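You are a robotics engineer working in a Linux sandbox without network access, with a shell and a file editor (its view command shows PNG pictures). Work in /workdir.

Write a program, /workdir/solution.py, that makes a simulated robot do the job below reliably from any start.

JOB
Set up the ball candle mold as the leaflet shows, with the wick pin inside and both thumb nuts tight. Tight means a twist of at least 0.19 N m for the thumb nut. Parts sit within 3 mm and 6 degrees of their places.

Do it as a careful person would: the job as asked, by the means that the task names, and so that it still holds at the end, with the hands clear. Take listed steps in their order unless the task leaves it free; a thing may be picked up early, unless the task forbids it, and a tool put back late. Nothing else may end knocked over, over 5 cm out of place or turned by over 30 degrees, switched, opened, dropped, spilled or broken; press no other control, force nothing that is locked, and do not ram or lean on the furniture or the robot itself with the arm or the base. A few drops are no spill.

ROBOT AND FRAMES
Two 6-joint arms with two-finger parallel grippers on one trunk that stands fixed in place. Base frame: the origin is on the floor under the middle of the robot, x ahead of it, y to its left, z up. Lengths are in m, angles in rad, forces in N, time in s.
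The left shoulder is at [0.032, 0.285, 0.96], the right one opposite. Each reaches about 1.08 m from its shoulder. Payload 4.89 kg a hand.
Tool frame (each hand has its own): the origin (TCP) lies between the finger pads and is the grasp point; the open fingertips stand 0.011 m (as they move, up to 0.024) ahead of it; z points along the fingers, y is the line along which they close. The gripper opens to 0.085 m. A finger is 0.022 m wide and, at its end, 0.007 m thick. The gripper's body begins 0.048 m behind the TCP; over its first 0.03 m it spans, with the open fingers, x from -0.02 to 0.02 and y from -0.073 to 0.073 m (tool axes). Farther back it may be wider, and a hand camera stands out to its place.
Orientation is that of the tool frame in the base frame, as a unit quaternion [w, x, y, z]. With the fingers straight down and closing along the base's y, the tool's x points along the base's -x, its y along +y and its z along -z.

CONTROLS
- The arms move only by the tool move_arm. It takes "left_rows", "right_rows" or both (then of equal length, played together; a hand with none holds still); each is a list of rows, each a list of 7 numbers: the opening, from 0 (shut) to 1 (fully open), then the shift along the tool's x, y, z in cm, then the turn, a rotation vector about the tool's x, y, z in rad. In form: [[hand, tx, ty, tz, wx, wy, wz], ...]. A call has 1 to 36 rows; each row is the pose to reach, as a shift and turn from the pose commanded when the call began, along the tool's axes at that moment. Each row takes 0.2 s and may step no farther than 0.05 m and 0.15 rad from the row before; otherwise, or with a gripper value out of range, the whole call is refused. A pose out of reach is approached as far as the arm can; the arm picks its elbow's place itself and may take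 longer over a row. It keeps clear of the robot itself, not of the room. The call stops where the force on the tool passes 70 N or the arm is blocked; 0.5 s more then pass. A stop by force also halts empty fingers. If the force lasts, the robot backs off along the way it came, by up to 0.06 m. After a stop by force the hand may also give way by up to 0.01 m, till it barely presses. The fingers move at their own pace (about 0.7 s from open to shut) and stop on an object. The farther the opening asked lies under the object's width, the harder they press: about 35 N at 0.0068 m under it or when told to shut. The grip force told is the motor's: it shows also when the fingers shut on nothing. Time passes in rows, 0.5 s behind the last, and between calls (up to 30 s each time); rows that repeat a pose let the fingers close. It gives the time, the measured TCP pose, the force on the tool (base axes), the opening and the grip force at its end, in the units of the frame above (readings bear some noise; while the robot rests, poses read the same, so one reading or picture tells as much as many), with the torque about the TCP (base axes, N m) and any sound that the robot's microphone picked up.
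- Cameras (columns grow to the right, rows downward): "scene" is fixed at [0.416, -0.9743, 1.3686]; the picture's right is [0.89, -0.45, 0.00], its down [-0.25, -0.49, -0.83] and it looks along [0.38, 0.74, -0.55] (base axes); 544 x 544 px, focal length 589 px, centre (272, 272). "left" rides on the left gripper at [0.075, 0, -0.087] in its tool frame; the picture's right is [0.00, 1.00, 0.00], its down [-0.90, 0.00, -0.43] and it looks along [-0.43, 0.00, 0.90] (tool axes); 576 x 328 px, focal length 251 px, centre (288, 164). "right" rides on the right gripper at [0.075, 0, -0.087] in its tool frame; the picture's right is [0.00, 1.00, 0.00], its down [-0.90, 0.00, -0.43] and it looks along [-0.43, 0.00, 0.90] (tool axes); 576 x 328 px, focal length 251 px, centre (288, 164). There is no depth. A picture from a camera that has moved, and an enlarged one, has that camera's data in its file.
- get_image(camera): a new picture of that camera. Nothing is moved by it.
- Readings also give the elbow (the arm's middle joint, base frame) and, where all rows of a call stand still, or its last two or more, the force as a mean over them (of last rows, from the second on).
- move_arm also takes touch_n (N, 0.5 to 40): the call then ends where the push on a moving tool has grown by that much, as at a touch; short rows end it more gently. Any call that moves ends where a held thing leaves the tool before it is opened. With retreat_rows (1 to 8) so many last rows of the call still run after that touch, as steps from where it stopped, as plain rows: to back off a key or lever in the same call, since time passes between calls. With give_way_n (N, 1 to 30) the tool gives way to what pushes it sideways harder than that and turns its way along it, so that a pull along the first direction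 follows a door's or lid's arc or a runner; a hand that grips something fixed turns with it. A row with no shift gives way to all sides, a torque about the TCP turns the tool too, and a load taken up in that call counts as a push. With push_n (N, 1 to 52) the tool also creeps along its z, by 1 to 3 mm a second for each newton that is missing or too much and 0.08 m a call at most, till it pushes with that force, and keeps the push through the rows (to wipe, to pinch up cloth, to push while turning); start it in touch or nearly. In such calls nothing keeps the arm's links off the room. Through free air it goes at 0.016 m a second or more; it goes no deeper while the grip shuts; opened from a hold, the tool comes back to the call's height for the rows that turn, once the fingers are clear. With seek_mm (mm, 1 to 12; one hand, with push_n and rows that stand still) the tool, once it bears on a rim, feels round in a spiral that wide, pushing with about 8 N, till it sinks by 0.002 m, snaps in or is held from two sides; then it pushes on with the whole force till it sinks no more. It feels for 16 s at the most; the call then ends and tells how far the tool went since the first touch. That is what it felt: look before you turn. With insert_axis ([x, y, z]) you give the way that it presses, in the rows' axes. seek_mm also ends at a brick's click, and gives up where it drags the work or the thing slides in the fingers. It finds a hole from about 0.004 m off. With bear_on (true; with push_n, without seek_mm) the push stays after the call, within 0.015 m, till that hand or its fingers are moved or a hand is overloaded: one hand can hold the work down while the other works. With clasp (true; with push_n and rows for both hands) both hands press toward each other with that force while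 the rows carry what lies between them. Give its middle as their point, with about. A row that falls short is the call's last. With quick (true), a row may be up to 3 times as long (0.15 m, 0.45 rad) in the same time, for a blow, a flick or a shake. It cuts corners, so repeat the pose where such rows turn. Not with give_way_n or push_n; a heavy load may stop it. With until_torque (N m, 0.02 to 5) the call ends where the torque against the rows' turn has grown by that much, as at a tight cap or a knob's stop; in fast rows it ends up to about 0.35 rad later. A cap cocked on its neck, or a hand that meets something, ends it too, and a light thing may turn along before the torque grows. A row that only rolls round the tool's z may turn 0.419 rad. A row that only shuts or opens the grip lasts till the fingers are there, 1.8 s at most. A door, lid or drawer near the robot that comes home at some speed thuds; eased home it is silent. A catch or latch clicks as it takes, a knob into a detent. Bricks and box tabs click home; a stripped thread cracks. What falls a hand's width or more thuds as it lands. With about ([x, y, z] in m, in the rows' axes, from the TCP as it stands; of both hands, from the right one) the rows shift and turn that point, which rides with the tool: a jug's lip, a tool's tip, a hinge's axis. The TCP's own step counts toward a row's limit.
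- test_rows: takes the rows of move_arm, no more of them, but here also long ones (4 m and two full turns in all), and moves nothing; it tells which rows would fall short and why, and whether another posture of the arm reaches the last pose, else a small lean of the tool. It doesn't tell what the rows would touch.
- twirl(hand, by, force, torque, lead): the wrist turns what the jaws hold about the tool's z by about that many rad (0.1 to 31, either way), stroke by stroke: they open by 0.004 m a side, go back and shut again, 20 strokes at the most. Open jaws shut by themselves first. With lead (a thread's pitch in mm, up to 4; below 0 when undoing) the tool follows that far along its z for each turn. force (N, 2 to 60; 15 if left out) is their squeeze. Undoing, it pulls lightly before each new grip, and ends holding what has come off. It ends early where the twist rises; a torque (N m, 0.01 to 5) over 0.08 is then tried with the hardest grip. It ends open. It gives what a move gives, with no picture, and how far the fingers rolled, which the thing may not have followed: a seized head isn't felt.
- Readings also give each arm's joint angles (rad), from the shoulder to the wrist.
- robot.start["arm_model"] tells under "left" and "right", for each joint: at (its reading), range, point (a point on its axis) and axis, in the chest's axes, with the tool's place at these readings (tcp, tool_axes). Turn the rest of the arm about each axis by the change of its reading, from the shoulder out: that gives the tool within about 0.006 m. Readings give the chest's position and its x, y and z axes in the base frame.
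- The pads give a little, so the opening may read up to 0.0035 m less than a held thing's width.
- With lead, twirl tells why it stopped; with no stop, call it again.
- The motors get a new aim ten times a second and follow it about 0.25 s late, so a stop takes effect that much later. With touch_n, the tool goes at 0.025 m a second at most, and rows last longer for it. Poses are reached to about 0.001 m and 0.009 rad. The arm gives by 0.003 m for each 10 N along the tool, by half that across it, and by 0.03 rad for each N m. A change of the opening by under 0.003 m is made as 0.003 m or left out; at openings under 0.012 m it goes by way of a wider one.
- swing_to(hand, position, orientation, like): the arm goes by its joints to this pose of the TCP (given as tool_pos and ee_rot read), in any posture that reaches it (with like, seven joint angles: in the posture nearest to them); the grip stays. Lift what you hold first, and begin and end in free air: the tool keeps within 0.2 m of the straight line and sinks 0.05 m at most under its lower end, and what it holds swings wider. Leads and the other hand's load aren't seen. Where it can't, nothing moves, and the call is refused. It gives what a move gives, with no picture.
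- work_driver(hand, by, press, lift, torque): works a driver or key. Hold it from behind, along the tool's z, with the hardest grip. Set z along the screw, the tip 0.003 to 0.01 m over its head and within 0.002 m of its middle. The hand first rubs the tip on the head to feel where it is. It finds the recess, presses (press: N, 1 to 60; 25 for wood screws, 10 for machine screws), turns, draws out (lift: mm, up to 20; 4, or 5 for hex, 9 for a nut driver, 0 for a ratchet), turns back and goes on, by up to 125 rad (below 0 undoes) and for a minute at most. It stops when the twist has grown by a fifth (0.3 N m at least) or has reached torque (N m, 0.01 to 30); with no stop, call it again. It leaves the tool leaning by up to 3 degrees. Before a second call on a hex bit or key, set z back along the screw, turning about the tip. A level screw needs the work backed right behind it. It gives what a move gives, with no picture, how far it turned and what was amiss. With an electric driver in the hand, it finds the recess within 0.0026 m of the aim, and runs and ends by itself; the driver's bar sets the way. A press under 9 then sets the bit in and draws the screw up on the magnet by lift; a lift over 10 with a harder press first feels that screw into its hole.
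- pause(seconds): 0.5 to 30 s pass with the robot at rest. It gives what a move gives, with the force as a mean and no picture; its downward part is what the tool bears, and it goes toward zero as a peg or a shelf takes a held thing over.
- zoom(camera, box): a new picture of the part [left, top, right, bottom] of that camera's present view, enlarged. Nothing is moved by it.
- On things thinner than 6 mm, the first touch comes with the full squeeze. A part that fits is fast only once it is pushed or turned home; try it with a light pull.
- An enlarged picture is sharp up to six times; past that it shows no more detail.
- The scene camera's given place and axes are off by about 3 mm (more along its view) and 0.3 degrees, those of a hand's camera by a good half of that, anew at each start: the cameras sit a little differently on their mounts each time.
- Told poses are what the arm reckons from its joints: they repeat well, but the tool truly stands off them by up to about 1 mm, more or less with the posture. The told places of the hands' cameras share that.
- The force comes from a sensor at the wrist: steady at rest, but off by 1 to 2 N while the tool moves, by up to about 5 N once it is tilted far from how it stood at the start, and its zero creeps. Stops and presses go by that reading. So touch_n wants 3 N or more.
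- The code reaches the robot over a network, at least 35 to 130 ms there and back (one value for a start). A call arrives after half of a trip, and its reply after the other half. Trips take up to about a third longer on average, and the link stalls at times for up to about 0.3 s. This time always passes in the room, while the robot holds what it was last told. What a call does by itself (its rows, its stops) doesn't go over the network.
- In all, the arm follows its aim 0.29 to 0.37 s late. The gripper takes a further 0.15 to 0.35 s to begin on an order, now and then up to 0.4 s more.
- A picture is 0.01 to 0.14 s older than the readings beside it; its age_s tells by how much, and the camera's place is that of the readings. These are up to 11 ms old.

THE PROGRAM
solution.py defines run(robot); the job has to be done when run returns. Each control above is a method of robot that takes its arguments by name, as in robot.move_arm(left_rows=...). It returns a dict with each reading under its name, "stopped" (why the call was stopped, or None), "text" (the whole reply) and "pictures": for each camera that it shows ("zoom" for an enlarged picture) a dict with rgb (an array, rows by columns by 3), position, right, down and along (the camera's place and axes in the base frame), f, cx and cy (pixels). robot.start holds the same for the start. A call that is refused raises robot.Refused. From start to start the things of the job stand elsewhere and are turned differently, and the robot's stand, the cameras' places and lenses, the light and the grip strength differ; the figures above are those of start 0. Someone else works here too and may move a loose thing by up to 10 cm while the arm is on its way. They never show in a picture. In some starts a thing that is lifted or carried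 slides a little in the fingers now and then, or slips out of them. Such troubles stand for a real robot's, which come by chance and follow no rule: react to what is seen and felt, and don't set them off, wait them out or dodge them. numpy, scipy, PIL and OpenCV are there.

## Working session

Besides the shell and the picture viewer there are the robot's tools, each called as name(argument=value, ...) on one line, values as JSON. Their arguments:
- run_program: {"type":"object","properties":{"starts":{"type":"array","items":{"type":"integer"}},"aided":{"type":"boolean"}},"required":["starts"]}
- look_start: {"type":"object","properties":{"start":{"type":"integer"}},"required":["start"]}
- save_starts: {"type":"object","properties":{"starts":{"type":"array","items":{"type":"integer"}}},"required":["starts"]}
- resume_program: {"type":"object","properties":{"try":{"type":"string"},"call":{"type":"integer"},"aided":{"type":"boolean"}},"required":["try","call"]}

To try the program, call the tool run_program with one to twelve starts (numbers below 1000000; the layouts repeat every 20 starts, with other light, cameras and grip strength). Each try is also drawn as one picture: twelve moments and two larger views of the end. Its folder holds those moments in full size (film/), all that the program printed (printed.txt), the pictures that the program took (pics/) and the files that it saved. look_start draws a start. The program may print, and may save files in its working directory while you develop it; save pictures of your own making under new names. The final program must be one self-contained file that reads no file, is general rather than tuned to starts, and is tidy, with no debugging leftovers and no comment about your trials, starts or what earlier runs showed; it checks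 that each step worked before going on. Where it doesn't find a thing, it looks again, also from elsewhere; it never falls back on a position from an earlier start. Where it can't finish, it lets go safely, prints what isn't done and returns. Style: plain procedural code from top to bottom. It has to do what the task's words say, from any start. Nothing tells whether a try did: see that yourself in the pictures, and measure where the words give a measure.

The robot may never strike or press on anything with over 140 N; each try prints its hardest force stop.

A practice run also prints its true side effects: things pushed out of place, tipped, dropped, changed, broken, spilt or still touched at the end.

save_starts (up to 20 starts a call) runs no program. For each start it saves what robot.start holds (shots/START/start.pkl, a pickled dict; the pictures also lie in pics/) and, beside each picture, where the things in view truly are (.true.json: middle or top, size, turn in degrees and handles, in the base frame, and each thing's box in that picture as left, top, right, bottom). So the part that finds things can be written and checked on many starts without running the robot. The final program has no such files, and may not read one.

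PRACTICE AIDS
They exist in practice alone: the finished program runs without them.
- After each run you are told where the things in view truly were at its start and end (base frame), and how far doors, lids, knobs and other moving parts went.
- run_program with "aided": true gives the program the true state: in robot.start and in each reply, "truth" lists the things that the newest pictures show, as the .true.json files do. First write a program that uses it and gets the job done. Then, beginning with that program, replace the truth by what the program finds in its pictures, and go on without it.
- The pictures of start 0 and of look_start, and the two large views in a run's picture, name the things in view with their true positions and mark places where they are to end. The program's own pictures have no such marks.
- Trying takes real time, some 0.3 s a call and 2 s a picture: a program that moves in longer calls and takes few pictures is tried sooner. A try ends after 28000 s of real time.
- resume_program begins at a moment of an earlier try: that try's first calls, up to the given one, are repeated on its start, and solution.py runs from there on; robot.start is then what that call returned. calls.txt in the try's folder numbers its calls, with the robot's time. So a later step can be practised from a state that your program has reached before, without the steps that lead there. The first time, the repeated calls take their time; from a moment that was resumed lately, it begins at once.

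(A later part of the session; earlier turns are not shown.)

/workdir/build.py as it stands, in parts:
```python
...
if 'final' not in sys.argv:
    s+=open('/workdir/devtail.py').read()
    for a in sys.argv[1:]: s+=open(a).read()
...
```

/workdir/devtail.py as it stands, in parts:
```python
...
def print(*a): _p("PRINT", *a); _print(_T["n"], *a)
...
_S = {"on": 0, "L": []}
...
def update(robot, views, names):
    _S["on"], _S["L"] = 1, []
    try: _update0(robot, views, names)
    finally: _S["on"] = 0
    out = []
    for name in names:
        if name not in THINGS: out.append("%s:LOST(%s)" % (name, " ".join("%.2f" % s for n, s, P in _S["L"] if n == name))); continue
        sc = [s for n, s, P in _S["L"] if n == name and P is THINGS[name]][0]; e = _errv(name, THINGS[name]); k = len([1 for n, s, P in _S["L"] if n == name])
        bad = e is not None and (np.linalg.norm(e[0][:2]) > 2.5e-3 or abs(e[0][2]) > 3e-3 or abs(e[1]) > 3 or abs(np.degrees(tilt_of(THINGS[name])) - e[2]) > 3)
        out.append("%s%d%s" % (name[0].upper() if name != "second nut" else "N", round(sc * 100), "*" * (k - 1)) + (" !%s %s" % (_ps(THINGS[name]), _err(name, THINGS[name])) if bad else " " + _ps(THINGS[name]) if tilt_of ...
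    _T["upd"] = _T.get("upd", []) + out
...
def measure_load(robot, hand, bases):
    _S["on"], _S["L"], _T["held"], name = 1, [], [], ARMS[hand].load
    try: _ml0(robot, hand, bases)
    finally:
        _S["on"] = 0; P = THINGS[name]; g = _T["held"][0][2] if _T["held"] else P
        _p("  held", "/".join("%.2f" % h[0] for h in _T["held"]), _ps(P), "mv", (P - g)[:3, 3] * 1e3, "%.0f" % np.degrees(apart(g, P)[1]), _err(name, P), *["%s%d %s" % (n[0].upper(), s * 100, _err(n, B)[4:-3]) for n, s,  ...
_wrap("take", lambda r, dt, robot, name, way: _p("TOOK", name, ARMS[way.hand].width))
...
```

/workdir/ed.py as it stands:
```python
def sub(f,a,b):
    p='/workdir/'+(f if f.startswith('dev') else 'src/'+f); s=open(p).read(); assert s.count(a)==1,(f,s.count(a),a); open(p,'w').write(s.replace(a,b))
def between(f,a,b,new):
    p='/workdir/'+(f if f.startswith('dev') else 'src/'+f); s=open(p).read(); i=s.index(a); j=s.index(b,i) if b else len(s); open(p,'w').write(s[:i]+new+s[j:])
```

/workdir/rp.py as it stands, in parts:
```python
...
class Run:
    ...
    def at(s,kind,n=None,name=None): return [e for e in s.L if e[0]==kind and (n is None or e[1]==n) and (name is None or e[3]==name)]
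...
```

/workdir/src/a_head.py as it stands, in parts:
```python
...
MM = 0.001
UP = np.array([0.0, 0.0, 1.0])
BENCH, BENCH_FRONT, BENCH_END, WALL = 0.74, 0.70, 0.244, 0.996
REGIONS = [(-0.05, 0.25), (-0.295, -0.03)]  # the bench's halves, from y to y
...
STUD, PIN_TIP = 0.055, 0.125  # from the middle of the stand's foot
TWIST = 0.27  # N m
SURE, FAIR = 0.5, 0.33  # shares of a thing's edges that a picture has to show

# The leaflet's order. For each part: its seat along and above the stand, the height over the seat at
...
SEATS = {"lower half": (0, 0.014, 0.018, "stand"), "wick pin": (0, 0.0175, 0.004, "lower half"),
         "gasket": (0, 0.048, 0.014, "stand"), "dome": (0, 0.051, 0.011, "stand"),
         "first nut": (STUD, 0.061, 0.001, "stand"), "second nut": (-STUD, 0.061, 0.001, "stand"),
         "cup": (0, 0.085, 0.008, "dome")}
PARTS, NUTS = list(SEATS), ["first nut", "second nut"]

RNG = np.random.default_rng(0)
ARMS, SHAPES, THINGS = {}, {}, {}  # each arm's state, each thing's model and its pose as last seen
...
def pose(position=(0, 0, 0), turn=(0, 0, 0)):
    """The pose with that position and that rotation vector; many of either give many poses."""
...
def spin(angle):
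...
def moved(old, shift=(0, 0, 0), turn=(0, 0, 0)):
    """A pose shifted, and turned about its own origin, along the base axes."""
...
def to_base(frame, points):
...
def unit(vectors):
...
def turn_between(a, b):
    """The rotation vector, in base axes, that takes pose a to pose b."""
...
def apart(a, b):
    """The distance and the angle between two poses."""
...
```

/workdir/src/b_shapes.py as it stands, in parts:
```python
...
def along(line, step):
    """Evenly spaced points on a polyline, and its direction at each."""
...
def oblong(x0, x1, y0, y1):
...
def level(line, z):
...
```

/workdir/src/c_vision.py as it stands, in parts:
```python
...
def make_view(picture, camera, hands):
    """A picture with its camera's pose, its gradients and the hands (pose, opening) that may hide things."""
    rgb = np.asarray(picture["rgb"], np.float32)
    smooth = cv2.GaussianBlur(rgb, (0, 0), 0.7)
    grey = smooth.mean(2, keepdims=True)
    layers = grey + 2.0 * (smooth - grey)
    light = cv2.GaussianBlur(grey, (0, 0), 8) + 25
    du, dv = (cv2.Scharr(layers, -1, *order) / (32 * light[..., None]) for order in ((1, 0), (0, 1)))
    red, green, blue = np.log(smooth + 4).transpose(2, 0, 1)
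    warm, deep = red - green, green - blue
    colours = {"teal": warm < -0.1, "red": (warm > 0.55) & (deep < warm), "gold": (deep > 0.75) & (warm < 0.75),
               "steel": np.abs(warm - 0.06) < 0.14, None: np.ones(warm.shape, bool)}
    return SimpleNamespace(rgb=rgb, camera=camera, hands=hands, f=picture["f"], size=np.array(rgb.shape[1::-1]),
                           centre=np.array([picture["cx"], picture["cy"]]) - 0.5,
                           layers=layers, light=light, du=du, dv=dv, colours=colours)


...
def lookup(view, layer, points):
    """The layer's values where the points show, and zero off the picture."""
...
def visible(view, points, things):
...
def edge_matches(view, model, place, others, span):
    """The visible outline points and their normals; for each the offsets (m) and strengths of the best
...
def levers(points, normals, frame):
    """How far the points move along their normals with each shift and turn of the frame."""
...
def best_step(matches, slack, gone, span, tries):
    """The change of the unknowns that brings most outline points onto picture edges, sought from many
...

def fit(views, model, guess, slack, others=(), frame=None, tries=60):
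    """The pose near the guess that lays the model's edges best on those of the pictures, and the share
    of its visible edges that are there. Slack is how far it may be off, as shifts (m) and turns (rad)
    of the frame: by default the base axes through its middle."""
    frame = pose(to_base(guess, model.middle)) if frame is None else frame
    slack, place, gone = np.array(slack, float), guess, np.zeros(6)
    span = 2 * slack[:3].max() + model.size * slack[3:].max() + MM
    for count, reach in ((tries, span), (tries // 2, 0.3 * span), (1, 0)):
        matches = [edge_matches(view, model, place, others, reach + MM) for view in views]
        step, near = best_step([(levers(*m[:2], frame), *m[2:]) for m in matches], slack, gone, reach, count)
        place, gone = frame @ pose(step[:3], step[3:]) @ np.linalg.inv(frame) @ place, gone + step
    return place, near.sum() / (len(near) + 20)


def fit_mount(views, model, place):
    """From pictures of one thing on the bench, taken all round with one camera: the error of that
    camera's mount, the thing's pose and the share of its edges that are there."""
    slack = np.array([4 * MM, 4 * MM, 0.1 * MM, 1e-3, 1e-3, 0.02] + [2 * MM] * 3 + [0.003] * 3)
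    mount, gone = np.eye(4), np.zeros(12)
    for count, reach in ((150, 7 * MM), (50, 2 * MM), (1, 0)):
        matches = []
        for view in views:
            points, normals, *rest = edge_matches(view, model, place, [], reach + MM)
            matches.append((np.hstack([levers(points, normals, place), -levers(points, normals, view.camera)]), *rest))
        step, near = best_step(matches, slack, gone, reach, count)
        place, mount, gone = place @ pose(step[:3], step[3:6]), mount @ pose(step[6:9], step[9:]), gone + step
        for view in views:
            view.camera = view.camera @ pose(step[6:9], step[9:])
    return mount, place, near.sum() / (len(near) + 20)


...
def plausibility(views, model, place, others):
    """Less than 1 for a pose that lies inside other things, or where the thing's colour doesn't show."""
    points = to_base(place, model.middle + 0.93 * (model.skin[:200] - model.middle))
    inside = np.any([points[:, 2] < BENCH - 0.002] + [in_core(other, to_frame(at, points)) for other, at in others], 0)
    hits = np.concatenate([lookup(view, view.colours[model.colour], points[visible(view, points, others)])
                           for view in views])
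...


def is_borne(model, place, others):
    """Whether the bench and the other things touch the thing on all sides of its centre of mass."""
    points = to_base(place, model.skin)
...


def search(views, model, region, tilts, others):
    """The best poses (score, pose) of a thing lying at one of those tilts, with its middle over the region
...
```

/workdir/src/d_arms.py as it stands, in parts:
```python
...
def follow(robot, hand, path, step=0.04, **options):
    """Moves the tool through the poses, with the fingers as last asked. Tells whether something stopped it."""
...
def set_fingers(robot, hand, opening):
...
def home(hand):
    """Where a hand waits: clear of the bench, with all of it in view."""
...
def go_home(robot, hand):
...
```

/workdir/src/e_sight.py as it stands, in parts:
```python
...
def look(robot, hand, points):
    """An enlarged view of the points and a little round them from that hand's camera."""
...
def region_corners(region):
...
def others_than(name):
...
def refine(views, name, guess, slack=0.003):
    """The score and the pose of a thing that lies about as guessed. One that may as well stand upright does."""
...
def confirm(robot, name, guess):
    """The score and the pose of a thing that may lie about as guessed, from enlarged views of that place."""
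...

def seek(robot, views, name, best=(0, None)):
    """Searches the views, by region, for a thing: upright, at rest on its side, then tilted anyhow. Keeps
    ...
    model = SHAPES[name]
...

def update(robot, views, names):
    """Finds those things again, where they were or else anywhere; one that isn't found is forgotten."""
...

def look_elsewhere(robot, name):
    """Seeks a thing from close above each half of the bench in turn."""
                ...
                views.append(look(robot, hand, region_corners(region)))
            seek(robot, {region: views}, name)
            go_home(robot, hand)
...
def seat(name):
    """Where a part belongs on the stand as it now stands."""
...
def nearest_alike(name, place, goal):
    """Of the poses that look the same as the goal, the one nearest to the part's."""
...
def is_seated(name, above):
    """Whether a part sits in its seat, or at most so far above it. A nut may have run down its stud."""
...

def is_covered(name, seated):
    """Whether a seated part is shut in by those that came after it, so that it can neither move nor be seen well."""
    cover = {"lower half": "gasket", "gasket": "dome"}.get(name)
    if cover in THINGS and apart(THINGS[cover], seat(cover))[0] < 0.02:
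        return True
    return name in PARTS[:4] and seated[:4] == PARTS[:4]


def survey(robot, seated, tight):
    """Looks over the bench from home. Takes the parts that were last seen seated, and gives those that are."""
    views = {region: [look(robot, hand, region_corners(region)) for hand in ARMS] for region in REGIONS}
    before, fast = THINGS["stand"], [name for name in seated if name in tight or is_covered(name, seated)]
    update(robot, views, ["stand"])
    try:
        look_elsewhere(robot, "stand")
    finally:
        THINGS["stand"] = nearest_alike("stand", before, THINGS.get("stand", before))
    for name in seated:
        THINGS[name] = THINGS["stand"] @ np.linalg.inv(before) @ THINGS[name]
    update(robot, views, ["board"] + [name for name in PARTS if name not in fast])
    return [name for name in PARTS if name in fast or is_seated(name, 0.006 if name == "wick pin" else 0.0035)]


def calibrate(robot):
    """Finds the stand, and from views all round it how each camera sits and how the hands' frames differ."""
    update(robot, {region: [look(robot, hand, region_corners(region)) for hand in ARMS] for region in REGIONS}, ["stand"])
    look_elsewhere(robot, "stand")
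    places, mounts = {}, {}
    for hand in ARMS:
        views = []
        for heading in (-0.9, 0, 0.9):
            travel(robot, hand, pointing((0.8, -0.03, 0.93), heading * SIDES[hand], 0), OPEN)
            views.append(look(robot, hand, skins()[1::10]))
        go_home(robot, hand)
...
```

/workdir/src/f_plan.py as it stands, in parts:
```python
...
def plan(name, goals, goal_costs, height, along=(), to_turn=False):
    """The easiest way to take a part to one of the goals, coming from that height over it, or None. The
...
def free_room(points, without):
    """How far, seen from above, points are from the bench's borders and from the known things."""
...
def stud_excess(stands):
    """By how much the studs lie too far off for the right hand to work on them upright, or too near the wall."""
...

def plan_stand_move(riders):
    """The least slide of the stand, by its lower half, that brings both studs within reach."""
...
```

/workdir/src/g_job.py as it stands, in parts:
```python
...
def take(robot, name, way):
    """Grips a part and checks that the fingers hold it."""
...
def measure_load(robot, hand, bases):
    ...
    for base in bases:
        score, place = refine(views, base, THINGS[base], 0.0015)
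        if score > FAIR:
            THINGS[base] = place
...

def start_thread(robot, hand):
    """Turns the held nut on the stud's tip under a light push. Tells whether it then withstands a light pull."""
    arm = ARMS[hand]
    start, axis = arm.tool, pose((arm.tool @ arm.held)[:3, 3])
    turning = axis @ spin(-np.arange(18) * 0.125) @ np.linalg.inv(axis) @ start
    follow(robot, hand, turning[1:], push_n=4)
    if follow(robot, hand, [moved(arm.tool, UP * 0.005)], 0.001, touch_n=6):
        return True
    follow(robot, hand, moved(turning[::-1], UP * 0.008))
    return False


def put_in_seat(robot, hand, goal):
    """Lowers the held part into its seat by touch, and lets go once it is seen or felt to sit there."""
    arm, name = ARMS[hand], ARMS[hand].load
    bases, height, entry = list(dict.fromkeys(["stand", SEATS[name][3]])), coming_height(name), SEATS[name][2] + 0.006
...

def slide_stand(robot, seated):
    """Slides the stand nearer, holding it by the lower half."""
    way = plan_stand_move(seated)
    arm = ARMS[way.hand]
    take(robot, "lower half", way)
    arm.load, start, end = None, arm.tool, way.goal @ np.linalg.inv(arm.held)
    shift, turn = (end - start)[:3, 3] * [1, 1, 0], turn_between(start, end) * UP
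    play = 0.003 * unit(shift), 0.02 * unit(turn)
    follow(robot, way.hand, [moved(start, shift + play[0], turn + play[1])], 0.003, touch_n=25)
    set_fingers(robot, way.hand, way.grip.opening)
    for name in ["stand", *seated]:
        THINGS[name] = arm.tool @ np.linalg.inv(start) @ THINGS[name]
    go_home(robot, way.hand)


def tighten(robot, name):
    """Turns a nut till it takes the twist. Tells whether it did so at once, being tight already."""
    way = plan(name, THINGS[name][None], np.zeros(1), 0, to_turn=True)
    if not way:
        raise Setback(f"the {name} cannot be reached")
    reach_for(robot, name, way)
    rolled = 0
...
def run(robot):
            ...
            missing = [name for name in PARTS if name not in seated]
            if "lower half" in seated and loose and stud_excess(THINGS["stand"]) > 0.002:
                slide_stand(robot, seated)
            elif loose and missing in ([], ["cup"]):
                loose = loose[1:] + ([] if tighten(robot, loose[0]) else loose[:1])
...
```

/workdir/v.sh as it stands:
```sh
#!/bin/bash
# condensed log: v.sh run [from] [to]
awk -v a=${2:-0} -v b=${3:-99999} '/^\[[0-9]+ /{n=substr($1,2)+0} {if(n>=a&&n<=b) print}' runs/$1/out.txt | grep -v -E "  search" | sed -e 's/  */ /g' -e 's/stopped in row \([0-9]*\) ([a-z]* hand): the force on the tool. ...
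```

```bash
cd /workdir && ./v.sh 016_start7 0 72 | cut -c1-230; echo;  ./v.sh 016_start11 0 345 | grep -v -E "TOOK|RELEASED|held|refine (gasket|wick|lower)|touch" | cut -c1-200; ./v.sh 016_start11 300 335 | grep held
```

```text
[21 26] mount [-0.8 1.2 0.3] [2.2 1.3 0.9] (889 -32 740.0 y62 t0) 0.62
[28 41] mount [-1.8 -0.7 -1.7] [1.2 1.2 1. ] (891 -31 740.0 y62 t0) 0.68
[30 41] refine stand 0.63 (889 -31 740.0 y62 t0) err [-0.8 0. 0. ] y0 T0
[30 41] refine stand 0.46 (891 -30 740.0 y62 t0) err [0.5 1. 0. ] y0 T0
[30 41] offsets [(array([ 0.8, 0.2, -0. ]), array([ 0.7, -0.5, -0. ])), (array([-0.8, -0.2, 0. ]), array([-0.6, -1.4, -0. ]))]
[70 41] SURVEY 82s S37** S68 B47** L46******** !(852 -244 786.5 y-180 t180) err [ 75. -407. 12.5] y-87 T0 W61 gasket:LOST(0.00) D50 F63 N61 C70
[70 41] PLAN lower half None 0s
[70 41] PLAN lower half None 0s
[70 41] PLAN lower half None 0s
[70 41] PRINT Setback: there is no way to take the lower half

[21 26] mount [-1.1 -1.7 -2.5] [-1.6 1. 1. ] (889 -37 740.0 y59 t0) 0.60
[28 41] mount [ 0.9 -2.1 -3.7] [2.7 3. 1.3] (890 -38 740.0 y59 t0) 0.69
[30 41] refine stand 0.64 (891 -37 740.0 y59 t0) err [ 0.5 0.3 -0. ] y-0 T0
[30 41] refine stand 0.47 (891 -36 740.0 y59 t0) err [1.2 0.5 0. ] y0 T0
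[30 41] offsets [(array([ 0.5, -0.4, -0. ]), array([-0.7, -0.5, -0. ])), (array([-0.5, 0.4, 0. ]), array([-1.4, -0.8, -0. ]))]
[54 41] SURVEY 18s S41** S70 B48** L59 W61 G60 D63 F58 N57 C73
[54 41] PLAN lower half right 0.33 [ 0. 0. 32.] tool (766 143 776.3 y-93 t165) end (889 -38 790.5 y-121 t165) 0s
[86 102] SURVEY l 2s S67 B68 L55 W55 G64 D65 F64 N59 C62
[86 102] PLAN lower half right 1.67 [ 0. 0. 32.] tool (889 -38 791.2 y-138 t165) end (845 -54 791.2 y-121 t165) 0s
[105 131] SURVEY l 2s S57 B71 L55 W57 G65 D63 F66 N60 C62
[105 131] PLAN lower half right 0.16 [ 0. 0. 32.] tool (848 -47 791.0 y-162 t180) end (836 -43 791.0 y-156 t180) 0s
[126 159] SURVEY l 2s S64 B69 L54 W56 G64 D64 F66 N59 C63
[126 159] PLAN wick pin right 0.07 [ 0. 0. 65.] tool (882 -174 824.2 y150 t173) end (836 -44 836.5 y-166 t173) 0s
[156 198] SURVEY lw 2s S59 B69 L55 W58* G67 D62 F67 N59 C64
[156 198] PLAN gasket right 1.14 [54. 0. 1.5] tool (929 -251 774.0 y-177 t165) end (852 4 814.0 y-106 t165) 0s
[225 273] SURVEY lwg 2s S63 B69 W62* G65 D63 F65 N63 C65
[225 273] PLAN dome left 0.18 [ 0. 0. 38.] tool (916 143 796.2 y169 t165) end (834 -41 846.4 y149 t165) 0s
[229 281] refine dome 0.04 (923 140 741.7 y-90 t0) err [ 46.7 -29.5 1.7] y-6 T0
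[229 281] PRINT Setback: the dome is not where it was
[251 288] SURVEY lwg 63s S64 B71 W57* G65 D46******* F65 N59 C65
[251 288] PLAN dome left 0.16 [ 0. 0. 38.] tool (871 170 795.8 y-174 t165) end (834 -42 846.4 y164 t165) 0s
[255 350] refine dome 0.55 (876 170 740.1 y96 t0) err [-0.5 0.3 0.1] y-0 T0
[260 355] refine dome 0.57 (876 170 739.7 y96 t0) err [-0.4 0.4 -0.3] y-0 T0
[290 392] SURVEY lwgd 2s S64 B69 W44* D65 F64 N59 C64
[290 392] PLAN first nut right 1.50 [ 0. 0. 21.] tool (801 -179 783.6 y-157 t180) end (854 9 840.4 y-166 t180) 0s
[294 400] refine first nut 0.58 (802 -179 743.6 y-6 t0) err [ 0.7 -1.2 -1.4] y-0 T0
[299 405] refine first nut 0.64 (801 -180 744.5 y-5 t0) err [ 0.2 -1.6 -0.5] y-0 T0
[313 431] move_arm right F [1.4, 3.4, 1.9] M [-0.06, -0.03, 0.02] w 0.0239 
[325 450] move_arm right F [-0.7, 1.7, 3.0] M [-0.01, 0.07, 0.0] w 0.0239 
[330 457] PRINT Setback: the first nut lies badly in the hand
[343 475] SURVEY lwgd 1s S59 B71 F71 N62 C65
[343 475] PLAN lower half None 0s
[343 475] PRINT Setback: there is no way to bring the stand within reach
[307 421] held 0.60 (854 9 812.7 y-16 t1) mv [ 0.6 -0.4 -0. ] 1 err [ 0.4 -1.6 -0.3] y0 T1 S52 [-0.4 -0.2 0. ] y-0
[318 438] held 0.54 (856 10 809.2 y-16 t2) mv [ 0.8 0.7 -2.1] 2 err [ 0.6 -1.7 -0.8] y-0 T4 S34 [-0.7 -1.6 -5. ] y-1
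[330 457] held 0.52 (855 12 811.4 y-15 t0) mv [-0.2 -0.4 -0.3] 0 err [ 0.3 -1.5 -1.6] y-0 T1 S35 [-1.5 -2.9 0. ] y-0
```

```bash
cd /workdir && python - <<'E'
from ed import *
between('c_vision.py','def fit(views','def fit_mount','''def fit(views, model, guess, slack, others=(), frame=None, tries=60):
    """The pose near the guess that lays the model's edges best on those of the pictures, and the share
    of its visible edges that are there. Slack is how far it may be off, as shifts (m) and turns (rad)
    of the frame: by default the base axes through its middle. Each camera's aim may be a little off, too."""
    frame = pose(to_base(guess, model.middle)) if frame is None else frame
    span = 2 * max(slack[:3]) + model.size * max(slack[3:]) + MM
    slack = np.append(slack, [AIM_ERROR] * 2 * len(views))
    place, gone, views = guess, 0 * slack, [SimpleNamespace(**vars(view)) for view in views]
    for count, reach in ((tries, span), (tries // 2, 0.3 * span), (1, 0)):
        matches = []
        for view, own in zip(views, np.eye(len(views))):
            points, normals, *rest = edge_matches(view, model, place, others, reach + MM)
            aim = -levers(points, normals, view.camera)[:, 3:5]
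            matches.append((np.hstack([levers(points, normals, frame), np.kron(own, aim)]), *rest))
        step, near = best_step(matches, slack, gone, reach, count)
        place, gone = frame @ pose(step[:3], step[3:6]) @ np.linalg.inv(frame) @ place, gone + step
        for view, (pitch, yaw) in zip(views, step[6:].reshape(-1, 2)):
            view.camera = view.camera @ pose(turn=(pitch, yaw, 0))
    return place, near.sum() / (len(near) + 20)


''')
sub('a_head.py','TWIST = 0.27  # N m\n','TWIST = 0.27  # N m\nAIM_ERROR = 0.001  # rad, of a hand\'s camera\n')
E
cat > t5.py <<'E'
from rp import *
import functools
N={'stand': 'mold stand', 'lower half': 'lower mold half', 'wick pin': 'wick pin', 'gasket': 'red gasket', 'dome': 'domed mold half', 'first nut': 'thumb nut', 'second nut': 'thumb nut', 'cup': 'yellow pouring cup', 'board': 'parts board'}
def errv(name,P,truth):
    L=[t for t in truth if t['name']==N[name]]
    if not L: return None
    H={"stand": 62, "lower half": 34, "wick pin": 108, "gasket": 3, "dome": 42, "cup": 35, "board": 15}.get(name, 26)*MM
    c=to_base(P,UP*H/2); t=min(L,key=lambda t:np.linalg.norm(c-t['centre'])); return (c-t['centre'])*1e3
if __name__=='__main__':
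  rows=[]; vals=[1e-6,0.0007,0.0015]
  for run in sys.argv[1:]:
    R=Run(run); view=functools.lru_cache(8)(R.view); E=[e for e in R.at('refine') if e[1]>31]
    E=[e for k,e in enumerate(E) if len(e[2])==2 and (k%2==0 or e[3]!='stand') or k%9==0]
    for e in E:
        _,n,ids,name,guess,slack,r,T=e; THINGS.clear(); THINGS.update(T); V=[view(i) for i in ids]; out=[]
        for v in vals:
            globals()['AIM_ERROR']=v; import rp; rp.AIM_ERROR=v
            s,P=refine(V,name,guess,slack); ev=errv(name,P,V[0].truth); out.append((s,*ev) if ev is not None else (s,9,9,9))
        kind='wide' if len(ids)==4 else 'home' if min(v.camera[2,3] for v in V)>1.1 else 'near'
        rows.append((name.split()[-1],kind,np.array(out)))
  pickle.dump(rows,open('/tmp/rows.pkl','wb'))
  for kind in ('wide','home','near'):
    for name in ('stand','half','pin','gasket','dome','nut','cup'):
        A=np.array([r[2] for r in rows if r[0]==name and r[1]==kind])
        if not len(A): continue
        true=np.linalg.norm(A[:,:,1:],axis=2).min(1)<4.5
        print(kind,name,true.sum(),*['| %.2f %.2f xy%.1f z%.1f'%(np.median(A[true,k,0]),np.percentile(A[true,k,0],10),np.sqrt((A[true,k,1:3]**2).sum(1).mean()),np.sqrt((A[true,k,3]**2).mean())) for k in range(3)] if true.any() else '', 'false',(~true).sum(),['%.2f'%x for x in A[~true,:,0].max(0)] if (~true).any() else '')
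E
time python t5.py 016_start0 016_start2 016_start7 016_start11
```

```text
wide stand 7 | 0.68 0.63 xy0.7 z0.0 | 0.71 0.67 xy0.8 z0.0 | 0.72 0.68 xy1.0 z0.0 false 1 ['0.03', '0.03', '0.03']
wide half 1 | 0.55 0.55 xy0.5 z0.1 | 0.55 0.55 xy0.5 z0.1 | 0.55 0.55 xy0.4 z0.0 false 0 
wide pin 4 | 0.55 0.55 xy1.0 z0.4 | 0.56 0.54 xy1.0 z0.4 | 0.56 0.55 xy1.0 z0.4 false 1 ['0.06', '0.06', '0.06']
wide gasket 1 | 0.64 0.64 xy0.8 z0.2 | 0.65 0.65 xy0.8 z0.1 | 0.65 0.65 xy1.0 z0.4 false 0 
wide dome 2 | 0.63 0.61 xy1.2 z0.3 | 0.65 0.64 xy1.2 z0.3 | 0.65 0.65 xy1.3 z0.4 false 0 
wide nut 10 | 0.59 0.54 xy0.9 z0.8 | 0.60 0.56 xy0.9 z0.8 | 0.60 0.56 xy0.9 z0.8 false 0 
wide cup 7 | 0.65 0.60 xy0.8 z0.7 | 0.65 0.61 xy0.8 z0.6 | 0.65 0.61 xy0.8 z0.6 false 0 
home stand 1 | 0.40 0.40 xy3.4 z0.0 | 0.48 0.48 xy1.1 z0.0 | 0.50 0.50 xy1.3 z0.0 false 1 ['0.01', '0.01', '0.01']
home half 7 | 0.45 0.44 xy0.8 z0.3 | 0.63 0.61 xy0.8 z0.4 | 0.64 0.62 xy1.0 z0.9 false 10 ['0.47', '0.53', '0.53']
home pin 13 | 0.59 0.44 xy0.8 z1.0 | 0.60 0.44 xy1.2 z0.9 | 0.61 0.44 xy1.3 z1.0 false 7 ['0.27', '0.28', '0.28']
home gasket 11 | 0.00 0.00 xy1.1 z0.7 | 0.00 0.00 xy1.4 z0.7 | 0.00 0.00 xy1.2 z0.8 false 0 
home dome 7 | 0.50 0.46 xy0.9 z0.4 | 0.64 0.62 xy0.8 z0.3 | 0.64 0.63 xy0.7 z0.3 false 4 ['0.15', '0.16', '0.16']
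home nut 15 | 0.61 0.42 xy1.0 z0.6 | 0.64 0.60 xy1.1 z0.9 | 0.65 0.62 xy1.1 z0.9 false 8 ['0.34', '0.34', '0.34']
home cup 4 | 0.78 0.71 xy0.8 z0.7 | 0.84 0.84 xy0.7 z0.9 | 0.85 0.85 xy1.0 z1.1 false 0 
near stand 30 | 0.55 0.49 xy1.0 z0.7 | 0.59 0.52 xy1.1 z0.7 | 0.61 0.53 xy1.2 z0.7 false 0 
near half 18 | 0.63 0.57 xy1.1 z0.5 | 0.65 0.63 xy1.2 z0.4 | 0.67 0.64 xy1.3 z0.4 false 0 
near pin 8 | 0.61 0.56 xy1.5 z0.9 | 0.64 0.59 xy1.2 z0.6 | 0.64 0.59 xy1.2 z0.5 false 0 
near gasket 6 | 0.61 0.58 xy1.0 z0.9 | 0.66 0.65 xy1.2 z0.8 | 0.66 0.65 xy1.2 z0.9 false 0 
near dome 13 | 0.56 0.49 xy1.3 z0.8 | 0.61 0.56 xy0.8 z0.3 | 0.61 0.57 xy1.3 z0.7 false 1 ['0.04', '0.04', '0.04']
near nut 34 | 0.58 0.50 xy1.0 z0.8 | 0.62 0.55 xy1.0 z0.9 | 0.63 0.56 xy1.0 z0.9 false 0 
near cup 4 | 0.77 0.74 xy0.8 z1.0 | 0.81 0.80 xy0.8 z1.0 | 0.81 0.80 xy0.8 z1.0 false 0 
real	1m58.680s
user	2m27.995s
sys	0m0.220s
```

```bash
cd /workdir && python - <<'E'
from ed import *
sub('a_head.py','AIM_ERROR = 0.001 ','AIM_ERROR = 0.0007 ')
sub('a_head.py','''PARTS, NUTS = list(SEATS), ["first nut", "second nut"]
''','''PARTS, NUTS = list(SEATS), ["first nut", "second nut"]
EASIEST_FIRST = ["board", "gasket", "cup", *NUTS, "dome", "lower half", "wick pin"]
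''')
sub('c_vision.py','''"steel": np.abs(warm - 0.06) < 0.14, None: np.ones(warm.shape, bool)}
''','''"steel": np.abs(warm - 0.06) < 0.14, None: np.ones(warm.shape, bool)}
    colours["plain"] = ~(colours["teal"] | colours["red"] | colours["gold"])
''')
between('c_vision.py','    hits = np.concatenate([lookup','def is_borne','''    colour = "plain" if model.colour == "steel" else model.colour
    hits = np.concatenate([lookup(view, view.colours[colour], points[visible(view, points, others)]) for view in views])
    coloured = hits.sum() / (len(hits) + 1) / (0.35 if colour == "teal" else 0.7)
    return min(1, coloured) * np.interp(inside.mean(), [0.2, 0.4], [1, 0])


''')
between('e_sight.py','def seek(','def look_elsewhere','''def seek(robot, views, best):
    """Searches the views, by region, for things: upright, at rest on their sides, then tilted anyhow. Takes
    for each the best (score, pose) so far. The stand may be half hidden by parts not yet found."""
    for stage in range(3):
        for name in best:
            model = SHAPES[name]
            anyhow = np.arange(0.3, np.pi, 0.3) if model.is_round else np.arange(0.2, 0.9, 0.2)
            tilts = [[0], model.rests, anyhow][stage]
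            if best[name][0] >= SURE or len(tilts) == 0 or stage and name not in PARTS:
                continue
            found = [find for region in views for find in search(views[region], model, region, tilts, others_than(name))]
            for score, place in sorted(found, key=lambda find: -find[0])[:3]:
                if best[name][0] < SURE and score > 0.2:
                    best[name] = max(best[name], confirm(robot, name, place), key=lambda find: find[0])
            if best[name][0] >= SURE:
                THINGS[name] = best[name][1]
    for name, (score, place) in best.items():
        if score > (0.7 if name == "stand" else 1) * FAIR:
            THINGS[name] = place


def update(robot, views, names):
    """Finds those things again, where they were or else anywhere; one that isn't found is forgotten."""
    best = dict.fromkeys(names, (0, None))
    for name in [name for name in names if name in THINGS]:
        score, place = refine(sum(views.values(), []), name, THINGS[name])
        if score < SURE:
            score, place = confirm(robot, name, THINGS[name])
        best[name] = (score * (1.2 if apart(THINGS[name], place)[0] < 0.003 else 1), place)
    for name, (score, place) in best.items():
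        THINGS[name] = place
        if score < SURE:
            del THINGS[name]
    seek(robot, views, best)


''')
sub('e_sight.py','seek(robot, {region: views}, name)','seek(robot, {region: views}, {name: (0, None)})')
between('e_sight.py','def is_covered','def calibrate','''def is_covered(name, seated):
    """Whether a seated part is shut in by one that came after it, so that it can neither move nor be seen well."""
    cover = {"lower half": "gasket", "wick pin": "dome", "gasket": "dome", "dome": NUTS[0]}.get(name)
    return name in seated and cover in THINGS and apart(THINGS[cover], seat(cover))[0] < 0.02


def move_with_stand(seated):
    for name in seated:
        THINGS[name] = moved(seat(name), UP * (THINGS[name] - seat(name))[2, 3])


def update_stand(robot, views, seated):
    before = THINGS["stand"]
    update(robot, views, ["stand"])
    try:
        look_elsewhere(robot, "stand")
    finally:
        THINGS["stand"] = nearest_alike("stand", before, THINGS.get("stand", before))
    move_with_stand(seated)


def survey(robot, seated, tight):
    """Looks over the bench from home. Takes the parts that were last seen seated, and gives those that are."""
    views = {region: [look(robot, hand, region_corners(region)) for hand in ARMS] for region in REGIONS}
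    update_stand(robot, views, seated)
    update(robot, views, [name for name in EASIEST_FIRST if name not in seated])
    update_stand(robot, views, seated)
    fast = [name for name in seated if name in tight or is_covered(name, seated)]
    update(robot, views, [name for name in seated if name not in fast])
    return [name for name in PARTS if name in fast or is_seated(name, 0.006 if name == "wick pin" else 0.0035)]


''')
sub('g_job.py','''        score, place = refine(views, base, THINGS[base], 0.0015)
''','''        score, place = max(refine(views, base, THINGS[base], 0.0015), refine(views, base, THINGS[base], 0.004),
                           key=lambda find: find[0])
''')
between('g_job.py','def start_thread','def put_in_seat','''def start_thread(robot, hand):
    """Turns the held nut on the stud's tip under a light push. Tells whether it then withstands a light pull."""
    arm = ARMS[hand]
    start, axis = arm.tool, pose((arm.tool @ arm.held)[:3, 3])
    turning = axis @ spin(-np.arange(18) * 0.125) @ np.linalg.inv(axis) @ start
    follow(robot, hand, turning[1:], push_n=4)
    height = arm.tool[2, 3]
    follow(robot, hand, [moved(arm.tool, UP * 0.012)], 0.001, touch_n=6)
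    if arm.tool[2, 3] < height + 0.007:
        return True
    follow(robot, hand, moved(turning[::-1], UP * 0.012))
    return False


''')
between('g_job.py','def slide_stand','def tighten','''def slide_stand(robot, seated):
    """Slides the stand nearer, holding it by the lower half or the dome, if its studs are hard to reach."""
    handle = "dome" if "dome" in seated else "lower half" if seated == ["lower half"] else None
    way = handle and stud_excess(THINGS["stand"]) > 0 and plan_stand_move(handle, seated)
    if not way:
        return False
    arm = ARMS[way.hand]
    take(robot, handle, way)
    arm.load, start, end = None, arm.tool, way.goal @ np.linalg.inv(arm.held)
    shift, turn = (end - start)[:3, 3] * [1, 1, 0], turn_between(start, end) * UP
    play = 0.003 * unit(shift), 0.02 * unit(turn)
    follow(robot, way.hand, [moved(start, shift + play[0], turn + play[1])], 0.003, touch_n=25)
    set_fingers(robot, way.hand, way.grip.opening)
    stand = arm.tool @ np.linalg.inv(start) @ THINGS["stand"]
    THINGS["stand"] = pose(np.append(stand[:2, 3], BENCH), turn_between(np.eye(4), stand) * UP)
    move_with_stand(seated)
    go_home(robot, way.hand)
    return True


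''')
between('f_plan.py','def plan_stand_move',None,'''def plan_stand_move(handle, riders):
    """The least slide of the stand, held by that part, that brings both studs well within reach, or None."""
    stand = THINGS["stand"]
    x, y, angle = np.mgrid[-0.14:0.001:0.004, -0.08:0.081:0.004, -0.9:0.91:0.05].reshape(3, -1)
    stands = moved(stand, np.column_stack([x, y, 0 * x]), np.outer(angle, UP))
    border = along(level(oblong(-75, 75, -45, 45), 0), 10)[0] * MM
    room = free_room(border @ np.swapaxes(stands[:, :3, :3], 1, 2) + stands[:, None, :3, 3], ["stand", *riders]).min(1)
    cost = (np.hypot(x, y) / 0.045) ** 4 + (angle / 0.45) ** 4 + 0.002 / (room + MM)
    cost[(room < 0.006) | (stud_excess(stands) > -0.006)] = np.inf
    best = np.argsort(cost)[:5]
    return plan(handle, stands[best] @ np.linalg.inv(stand) @ THINGS[handle], cost[best], 0.03, ["stand", *riders])
''')
sub('g_job.py','''            if "lower half" in seated and loose and stud_excess(THINGS["stand"]) > 0.002:
                slide_stand(robot, seated)
            elif loose''','''            if loose and slide_stand(robot, seated):
                continue
            if loose''')
sub('devtail.py','''        sc = [s for n, s, P in _S["L"] if n == name and P is THINGS[name]][0]''','''        if name == "stand" and _T.get("upd"): _T["upd"] = [u for u in _T["upd"] if u[0] != "S" or len(u) > 3]
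        sc = [s for n, s, P in _S["L"] if n == name and P is THINGS[name]][0]''')
sub('devtail.py','''for n, s, B in _S["L"]])''','''for n, s, B in _S["L"] if B is THINGS.get(n)])''')
E
python build.py
```

```text
1377 lines
```

run_program(starts=[7,11,1,3,4,5], aided=true)

```text
start 7: the program ran to its end; ended at 888 s after 432 calls; force stops 0; side effects: none; picture: runs/017_start7/film.png
truly, at the start (base frame, m): mold stand middle [0.89, -0.031, 0.771], turned -118.0 degrees; lower mold half middle [0.777, 0.163, 0.757], turned -93.0 degrees; wick pin middle [0.86, -0.165, 0.799], turned -90.0 degrees; red gasket middle [0.852, -0.243, 0.755], turned 0.0 degrees; domed mold half middle [0.909, 0.151, 0.761], turned -108.0 degrees; yellow pouring cup middle [0.912, -0.165, 0.762], turned -90.0 degrees; thumb nut middle [0.819, -0.165, 0.758], turned -90.0 degrees; thumb nut middle [0.777, -0.165, 0.758], turned -90.0 degrees; wick bar middle [0.628, 0.314, 0.746], turned 0.0 degrees; wick bar middle [0.628, 0.361, 0.746], turned 0.0 degrees; wick bar middle [0.628, 0.408, 0.746], turned 0.0 degrees; wick bar middle [0.628, 0.455, 0.746], turned 0.0 degrees; red wick stopper middle [0.683, 0.525, 0.746], turned -90.0 degrees; red wick stopper middle [0.733, 0.525, 0.746], turned -90.0 degrees; parts board middle [0.852, -0.213, 0.748], turned -90.0 degrees; leaflet middle [0.862, -0.519, 0.873], turned -92.0 degrees
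truly, at the end (base frame, m): mold stand middle [0.844, -0.041, 0.771], turned -99.0 degrees; lower mold half middle [0.843, -0.041, 0.771], turned -99.0 degrees; wick pin middle [0.843, -0.041, 0.811], turned -83.0 degrees; red gasket middle [0.844, -0.041, 0.79], turned -99.0 degrees; domed mold half middle [0.844, -0.041, 0.812], turned -99.0 degrees; yellow pouring cup middle [0.845, -0.041, 0.843], turned -68.0 degrees; thumb nut middle [0.836, -0.095, 0.808], turned -101.0 degrees; thumb nut middle [0.853, 0.014, 0.808], turned -112.0 degrees; wick bar middle [0.628, 0.314, 0.746], turned 0.0 degrees; wick bar middle [0.628, 0.361, 0.746], turned 0.0 degrees; parts board middle [0.853, -0.215, 0.748], turned -90.0 degrees; wick bar middle [0.628, 0.408, 0.746], turned 0.0 degrees; wick bar middle [0.628, 0.455, 0.746], turned 0.0 degrees; leaflet middle [0.862, -0.519, 0.873], turned -92.0 degrees; red wick stopper middle [0.683, 0.525, 0.746], turned -90.0 degrees; red wick stopper middle [0.733, 0.525, 0.746], turned -90.0 degrees
162 Setback: the gasket has slipped out of the fingers
432 The mold is set up.
real 1038s

start 11: the program ran to its end; ended at 873 s after 423 calls; force stops 0; side effects: none; picture: runs/017_start11/film.png
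truly, at the start (base frame, m): mold stand middle [0.89, -0.037, 0.771], turned -121.0 degrees; lower mold half middle [0.767, 0.144, 0.757], turned -93.0 degrees; wick pin middle [0.884, -0.174, 0.799], turned -87.0 degrees; red gasket middle [0.88, -0.253, 0.755], turned 3.0 degrees; domed mold half middle [0.922, 0.142, 0.761], turned -86.0 degrees; yellow pouring cup middle [0.936, -0.172, 0.762], turned -87.0 degrees; thumb nut middle [0.843, -0.176, 0.758], turned -87.0 degrees; thumb nut middle [0.801, -0.178, 0.758], turned -87.0 degrees; wick bar middle [0.628, 0.314, 0.746], turned 0.0 degrees; wick bar middle [0.628, 0.361, 0.746], turned 0.0 degrees; wick bar middle [0.628, 0.408, 0.746], turned 0.0 degrees; wick bar middle [0.628, 0.455, 0.746], turned 0.0 degrees; leaflet middle [0.847, -0.534, 0.873], turned -91.0 degrees; parts board middle [0.878, -0.223, 0.748], turned -87.0 degrees; red wick stopper middle [0.683, 0.525, 0.746], turned -90.0 degrees; red wick stopper middle [0.733, 0.525, 0.746], turned -90.0 degrees
truly, at the end (base frame, m): mold stand middle [0.845, -0.043, 0.771], turned -96.0 degrees; lower mold half middle [0.845, -0.042, 0.771], turned -96.0 degrees; wick pin middle [0.845, -0.042, 0.811], turned -80.0 degrees; red gasket middle [0.845, -0.042, 0.79], turned 84.0 degrees; domed mold half middle [0.845, -0.043, 0.812], turned -96.0 degrees; yellow pouring cup middle [0.845, -0.043, 0.843], turned -70.0 degrees; thumb nut middle [0.839, -0.097, 0.808], turned -120.0 degrees; thumb nut middle [0.852, 0.012, 0.808], turned -125.0 degrees; wick bar middle [0.628, 0.314, 0.746], turned 0.0 degrees; wick bar middle [0.628, 0.361, 0.746], turned 0.0 degrees; wick bar middle [0.628, 0.408, 0.746], turned 0.0 degrees; parts board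 middle [0.88, -0.223, 0.748], turned -88.0 degrees; wick bar middle [0.628, 0.455, 0.746], turned 0.0 degrees; leaflet middle [0.847, -0.534, 0.873], turned -91.0 degrees; red wick stopper middle [0.683, 0.525, 0.746], turned -90.0 degrees; red wick stopper middle [0.733, 0.525, 0.746], turned -90.0 degrees
279 Setback: the second nut has slipped out of the fingers
423 The mold is set up.
real 1042s

start 1: the program ran to its end; ended at 865 s after 387 calls; force stops 0; side effects: none; picture: runs/017_start1/film.png
truly, at the start (base frame, m): mold stand middle [0.813, -0.027, 0.771], turned -77.0 degrees; lower mold half middle [0.765, 0.142, 0.757], turned -89.0 degrees; wick pin middle [0.865, -0.154, 0.799], turned -89.0 degrees; red gasket middle [0.858, -0.232, 0.755], turned 1.0 degrees; domed mold half middle [0.919, 0.146, 0.761], turned -75.0 degrees; yellow pouring cup middle [0.917, -0.153, 0.762], turned -89.0 degrees; thumb nut middle [0.824, -0.154, 0.758], turned -89.0 degrees; thumb nut middle [0.782, -0.154, 0.758], turned -89.0 degrees; wick bar middle [0.628, 0.314, 0.746], turned 0.0 degrees; wick bar middle [0.628, 0.361, 0.746], turned 0.0 degrees; wick bar middle [0.628, 0.408, 0.746], turned 0.0 degrees; leaflet middle [0.841, -0.515, 0.873], turned -90.0 degrees; wick bar middle [0.628, 0.455, 0.746], turned 0.0 degrees; parts board middle [0.857, -0.202, 0.748], turned -89.0 degrees
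truly, at the end (base frame, m): mold stand middle [0.812, -0.027, 0.771], turned -77.0 degrees; lower mold half middle [0.813, -0.028, 0.771], turned -77.0 degrees; wick pin middle [0.813, -0.028, 0.811], turned -77.0 degrees; red gasket middle [0.812, -0.027, 0.79], turned 102.0 degrees; domed mold half middle [0.812, -0.027, 0.812], turned -78.0 degrees; yellow pouring cup middle [0.812, -0.027, 0.843], turned -51.0 degrees; thumb nut middle [0.825, -0.081, 0.808], turned -77.0 degrees; thumb nut middle [0.8, 0.027, 0.808], turned -179.0 degrees; wick bar middle [0.628, 0.314, 0.746], turned 0.0 degrees; wick bar middle [0.628, 0.361, 0.746], turned 0.0 degrees; parts board middle [0.857, -0.202, 0.748], turned -89.0 degrees; wick bar middle [0.628, 0.408, 0.746], turned 0.0 degrees; wick bar middle [0.628, 0.455, 0.746], turned 0.0 degrees; leaflet middle [0.841, -0.515, 0.873], turned -90.0 degrees; red wick stopper middle [0.683, 0.525, 0.746], turned -90.0 degrees; red wick stopper middle [0.733, 0.525, 0.746], turned -90.0 degrees
204 Setback: the first nut lies badly in the hand
387 The mold is set up.
real 1036s

start 3: the program ran to its end; ended at 472 s after 336 calls; force stops 0; side effects: none; picture: runs/017_start3/film.png
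truly, at the start (base frame, m): mold stand middle [0.817, -0.045, 0.771], turned -92.0 degrees; lower mold half middle [0.787, 0.133, 0.757], turned -102.0 degrees; wick pin middle [0.821, -0.174, 0.799], turned -89.0 degrees; red gasket middle [0.814, -0.252, 0.755], turned 1.0 degrees; domed mold half middle [0.939, 0.136, 0.761], turned -90.0 degrees; yellow pouring cup middle [0.873, -0.173, 0.762], turned -89.0 degrees; thumb nut middle [0.78, -0.174, 0.758], turned -89.0 degrees; thumb nut middle [0.738, -0.175, 0.758], turned -89.0 degrees; wick bar middle [0.628, 0.314, 0.746], turned 0.0 degrees; wick bar middle [0.628, 0.361, 0.746], turned 0.0 degrees; wick bar middle [0.628, 0.408, 0.746], turned 0.0 degrees; wick bar middle [0.628, 0.455, 0.746], turned 0.0 degrees
truly, at the end (base frame, m): mold stand middle [0.78, 0.004, 0.771], turned -86.0 degrees; lower mold half middle [0.779, 0.004, 0.771], turned -86.0 degrees; wick pin middle [0.778, 0.004, 0.811], turned -98.0 degrees; red gasket middle [0.781, 0.005, 0.79], turned 94.0 degrees; domed mold half middle [0.952, 0.144, 0.761], turned -84.0 degrees; yellow pouring cup middle [0.873, -0.173, 0.762], turned -89.0 degrees; thumb nut middle [0.78, -0.174, 0.758], turned -89.0 degrees; thumb nut middle [0.738, -0.175, 0.758], turned -89.0 degrees; wick bar middle [0.628, 0.314, 0.746], turned 0.0 degrees; parts board middle [0.814, -0.222, 0.748], turned -89.0 degrees; wick bar middle [0.628, 0.361, 0.746], turned 0.0 degrees; wick bar middle [0.628, 0.408, 0.746], turned 0.0 degrees; wick bar middle [0.628, 0.455, 0.746], turned 0.0 degrees; leaflet middle [0.876, -0.529, 0.873], turned -90.0 degrees; red wick stopper middle [0.683, 0.525, 0.746], turned -90.0 degrees; red wick stopper middle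 [0.733, 0.525, 0.746], turned -90.0 degrees
86 Setback: the hand has met something
89 the wick pin has slipped out of the fingers
210 Setback: the dome has slipped out of the fingers
235 Setback: there is no clear way for the hand
235 there is no clear way for the hand
254 Setback: there is no clear way for the hand
254 there is no clear way for the hand
275 Setback: there is no clear way for the hand
275 there is no clear way for the hand
295 Setback: there is no clear way for the hand
295 there is no clear way for the hand
314 Setback: there is no clear way for the hand
314 there is no clear way for the hand
333 Setback: there is no clear way for the hand
333 there is no clear way for the hand
336 Not done: placing the dome, placing the first nut, placing the second nut, placing the cup, tightening the first nut, tightening the second nut
real 451s

start 4: the program ran to its end; ended at 122 s after 91 calls; force stops 0; side effects: none; picture: runs/017_start4/film.png
truly, at the start (base frame, m): mold stand middle [0.874, -0.036, 0.771], turned -74.0 degrees; lower mold half middle [0.784, 0.161, 0.757], turned -84.0 degrees; wick pin middle [0.86, -0.165, 0.799], turned -90.0 degrees; red gasket middle [0.852, -0.243, 0.755], turned 0.0 degrees; domed mold half middle [0.889, 0.15, 0.761], turned -89.0 degrees; yellow pouring cup middle [0.912, -0.165, 0.762], turned -90.0 degrees; thumb nut middle [0.819, -0.165, 0.758], turned -90.0 degrees; thumb nut middle [0.777, -0.165, 0.758], turned -90.0 degrees; wick bar middle [0.628, 0.314, 0.746], turned 0.0 degrees; wick bar middle [0.628, 0.361, 0.746], turned 0.0 degrees; wick bar middle [0.628, 0.408, 0.746], turned 0.0 degrees; wick bar middle [0.628, 0.455, 0.746], turned 0.0 degrees; leaflet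 middle [0.852, -0.525, 0.873], turned -85.0 degrees; parts board middle [0.852, -0.213, 0.748], turned -90.0 degrees
truly, at the end (base frame, m): mold stand middle [0.874, -0.036, 0.771], turned -74.0 degrees; lower mold half middle [0.812, 0.181, 0.763], turned -64.0 degrees; wick pin middle [0.86, -0.165, 0.799], turned -90.0 degrees; red gasket middle [0.852, -0.243, 0.755], turned 0.0 degrees; domed mold half middle [0.889, 0.15, 0.761], turned -89.0 degrees; yellow pouring cup middle [0.912, -0.165, 0.762], turned -90.0 degrees; thumb nut middle [0.819, -0.165, 0.758], turned -90.0 degrees; thumb nut middle [0.777, -0.165, 0.758], turned -90.0 degrees; wick bar middle [0.628, 0.314, 0.746], turned 0.0 degrees; wick bar middle [0.628, 0.361, 0.746], turned 0.0 degrees; parts board middle [0.852, -0.213, 0.748], turned -90.0 degrees; wick bar middle [0.628, 0.408, 0.746], turned 0.0 degrees; wick bar middle [0.628, 0.455, 0.746], turned 0.0 degrees; leaflet middle [0.852, -0.525, 0.873], turned -85.0 degrees; red wick stopper middle [0.683, 0.525, 0.746], turned -90.0 degrees; red wick stopper middle [0.733, 0.525, 0.746], turned -90.0 degrees
60 Setback: the lower half has slipped out of the fingers
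71 Setback: there is no way to take the lower half
75 Setback: there is no way to take the lower half
79 Setback: there is no way to take the lower half
83 Setback: there is no way to take the lower half
87 Setback: there is no way to take the lower half
91 Setback: there is no way to take the lower half
91 Not done: placing the lower half, placing the wick pin, placing the gasket, placing the dome, placing the first nut, placing the second nut, placing the cup, tightening the first nut, tightening the second nut
real 170s

start 5: the program ran to its end; ended at 854 s after 358 calls; force stops 0; side effects: none; picture: runs/017_start5/film.png
truly, at the start (base frame, m): mold stand middle [0.826, -0.029, 0.771], turned -89.0 degrees; lower mold half middle [0.786, 0.157, 0.757], turned -84.0 degrees; wick pin middle [0.852, -0.153, 0.799], turned -86.0 degrees; red gasket middle [0.849, -0.232, 0.755], turned 4.0 degrees; domed mold half middle [0.937, 0.112, 0.761], turned -92.0 degrees; yellow pouring cup middle [0.904, -0.15, 0.762], turned -86.0 degrees; thumb nut middle [0.811, -0.156, 0.758], turned -86.0 degrees; thumb nut middle [0.769, -0.159, 0.758], turned -86.0 degrees; wick bar middle [0.628, 0.314, 0.746], turned 0.0 degrees; wick bar middle [0.628, 0.361, 0.746], turned 0.0 degrees; wick bar middle [0.628, 0.408, 0.746], turned 0.0 degrees; parts board middle [0.847, -0.202, 0.748], turned -86.0 degrees; wick bar middle [0.628, 0.455, 0.746], turned 0.0 degrees; leaflet middle [0.851, -0.524, 0.873], turned -84.0 degrees; red wick stopper middle [0.683, 0.525, 0.746], turned -90.0 degrees
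truly, at the end (base frame, m): mold stand middle [0.826, -0.029, 0.771], turned -88.0 degrees; lower mold half middle [0.825, -0.029, 0.771], turned -88.0 degrees; wick pin middle [0.825, -0.03, 0.811], turned -88.0 degrees; red gasket middle [0.826, -0.029, 0.79], turned -89.0 degrees; domed mold half middle [0.825, -0.029, 0.812], turned -88.0 degrees; yellow pouring cup middle [0.825, -0.029, 0.843], turned -46.0 degrees; thumb nut middle [0.827, -0.084, 0.808], turned -106.0 degrees; thumb nut middle [0.824, 0.026, 0.808], turned -111.0 degrees; wick bar middle [0.628, 0.314, 0.746], turned 0.0 degrees; wick bar middle [0.628, 0.361, 0.746], turned 0.0 degrees; wick bar middle [0.628, 0.408, 0.746], turned 0.0 degrees; parts board middle [0.901, -0.23, 0.748], turned -94.0 degrees; wick bar middle [0.628, 0.455, 0.746], turned 0.0 degrees; leaflet middle [0.851, -0.524, 0.873], turned -84.0 degrees; red wick stopper middle [0.683, 0.525, 0.746], turned -90.0 degrees; red wick stopper middle [0.733, 0.525, 0.746], turned -90.0 degrees
210 Setback: the second nut is not where it was
358 The mold is set up.
real 1065s
```

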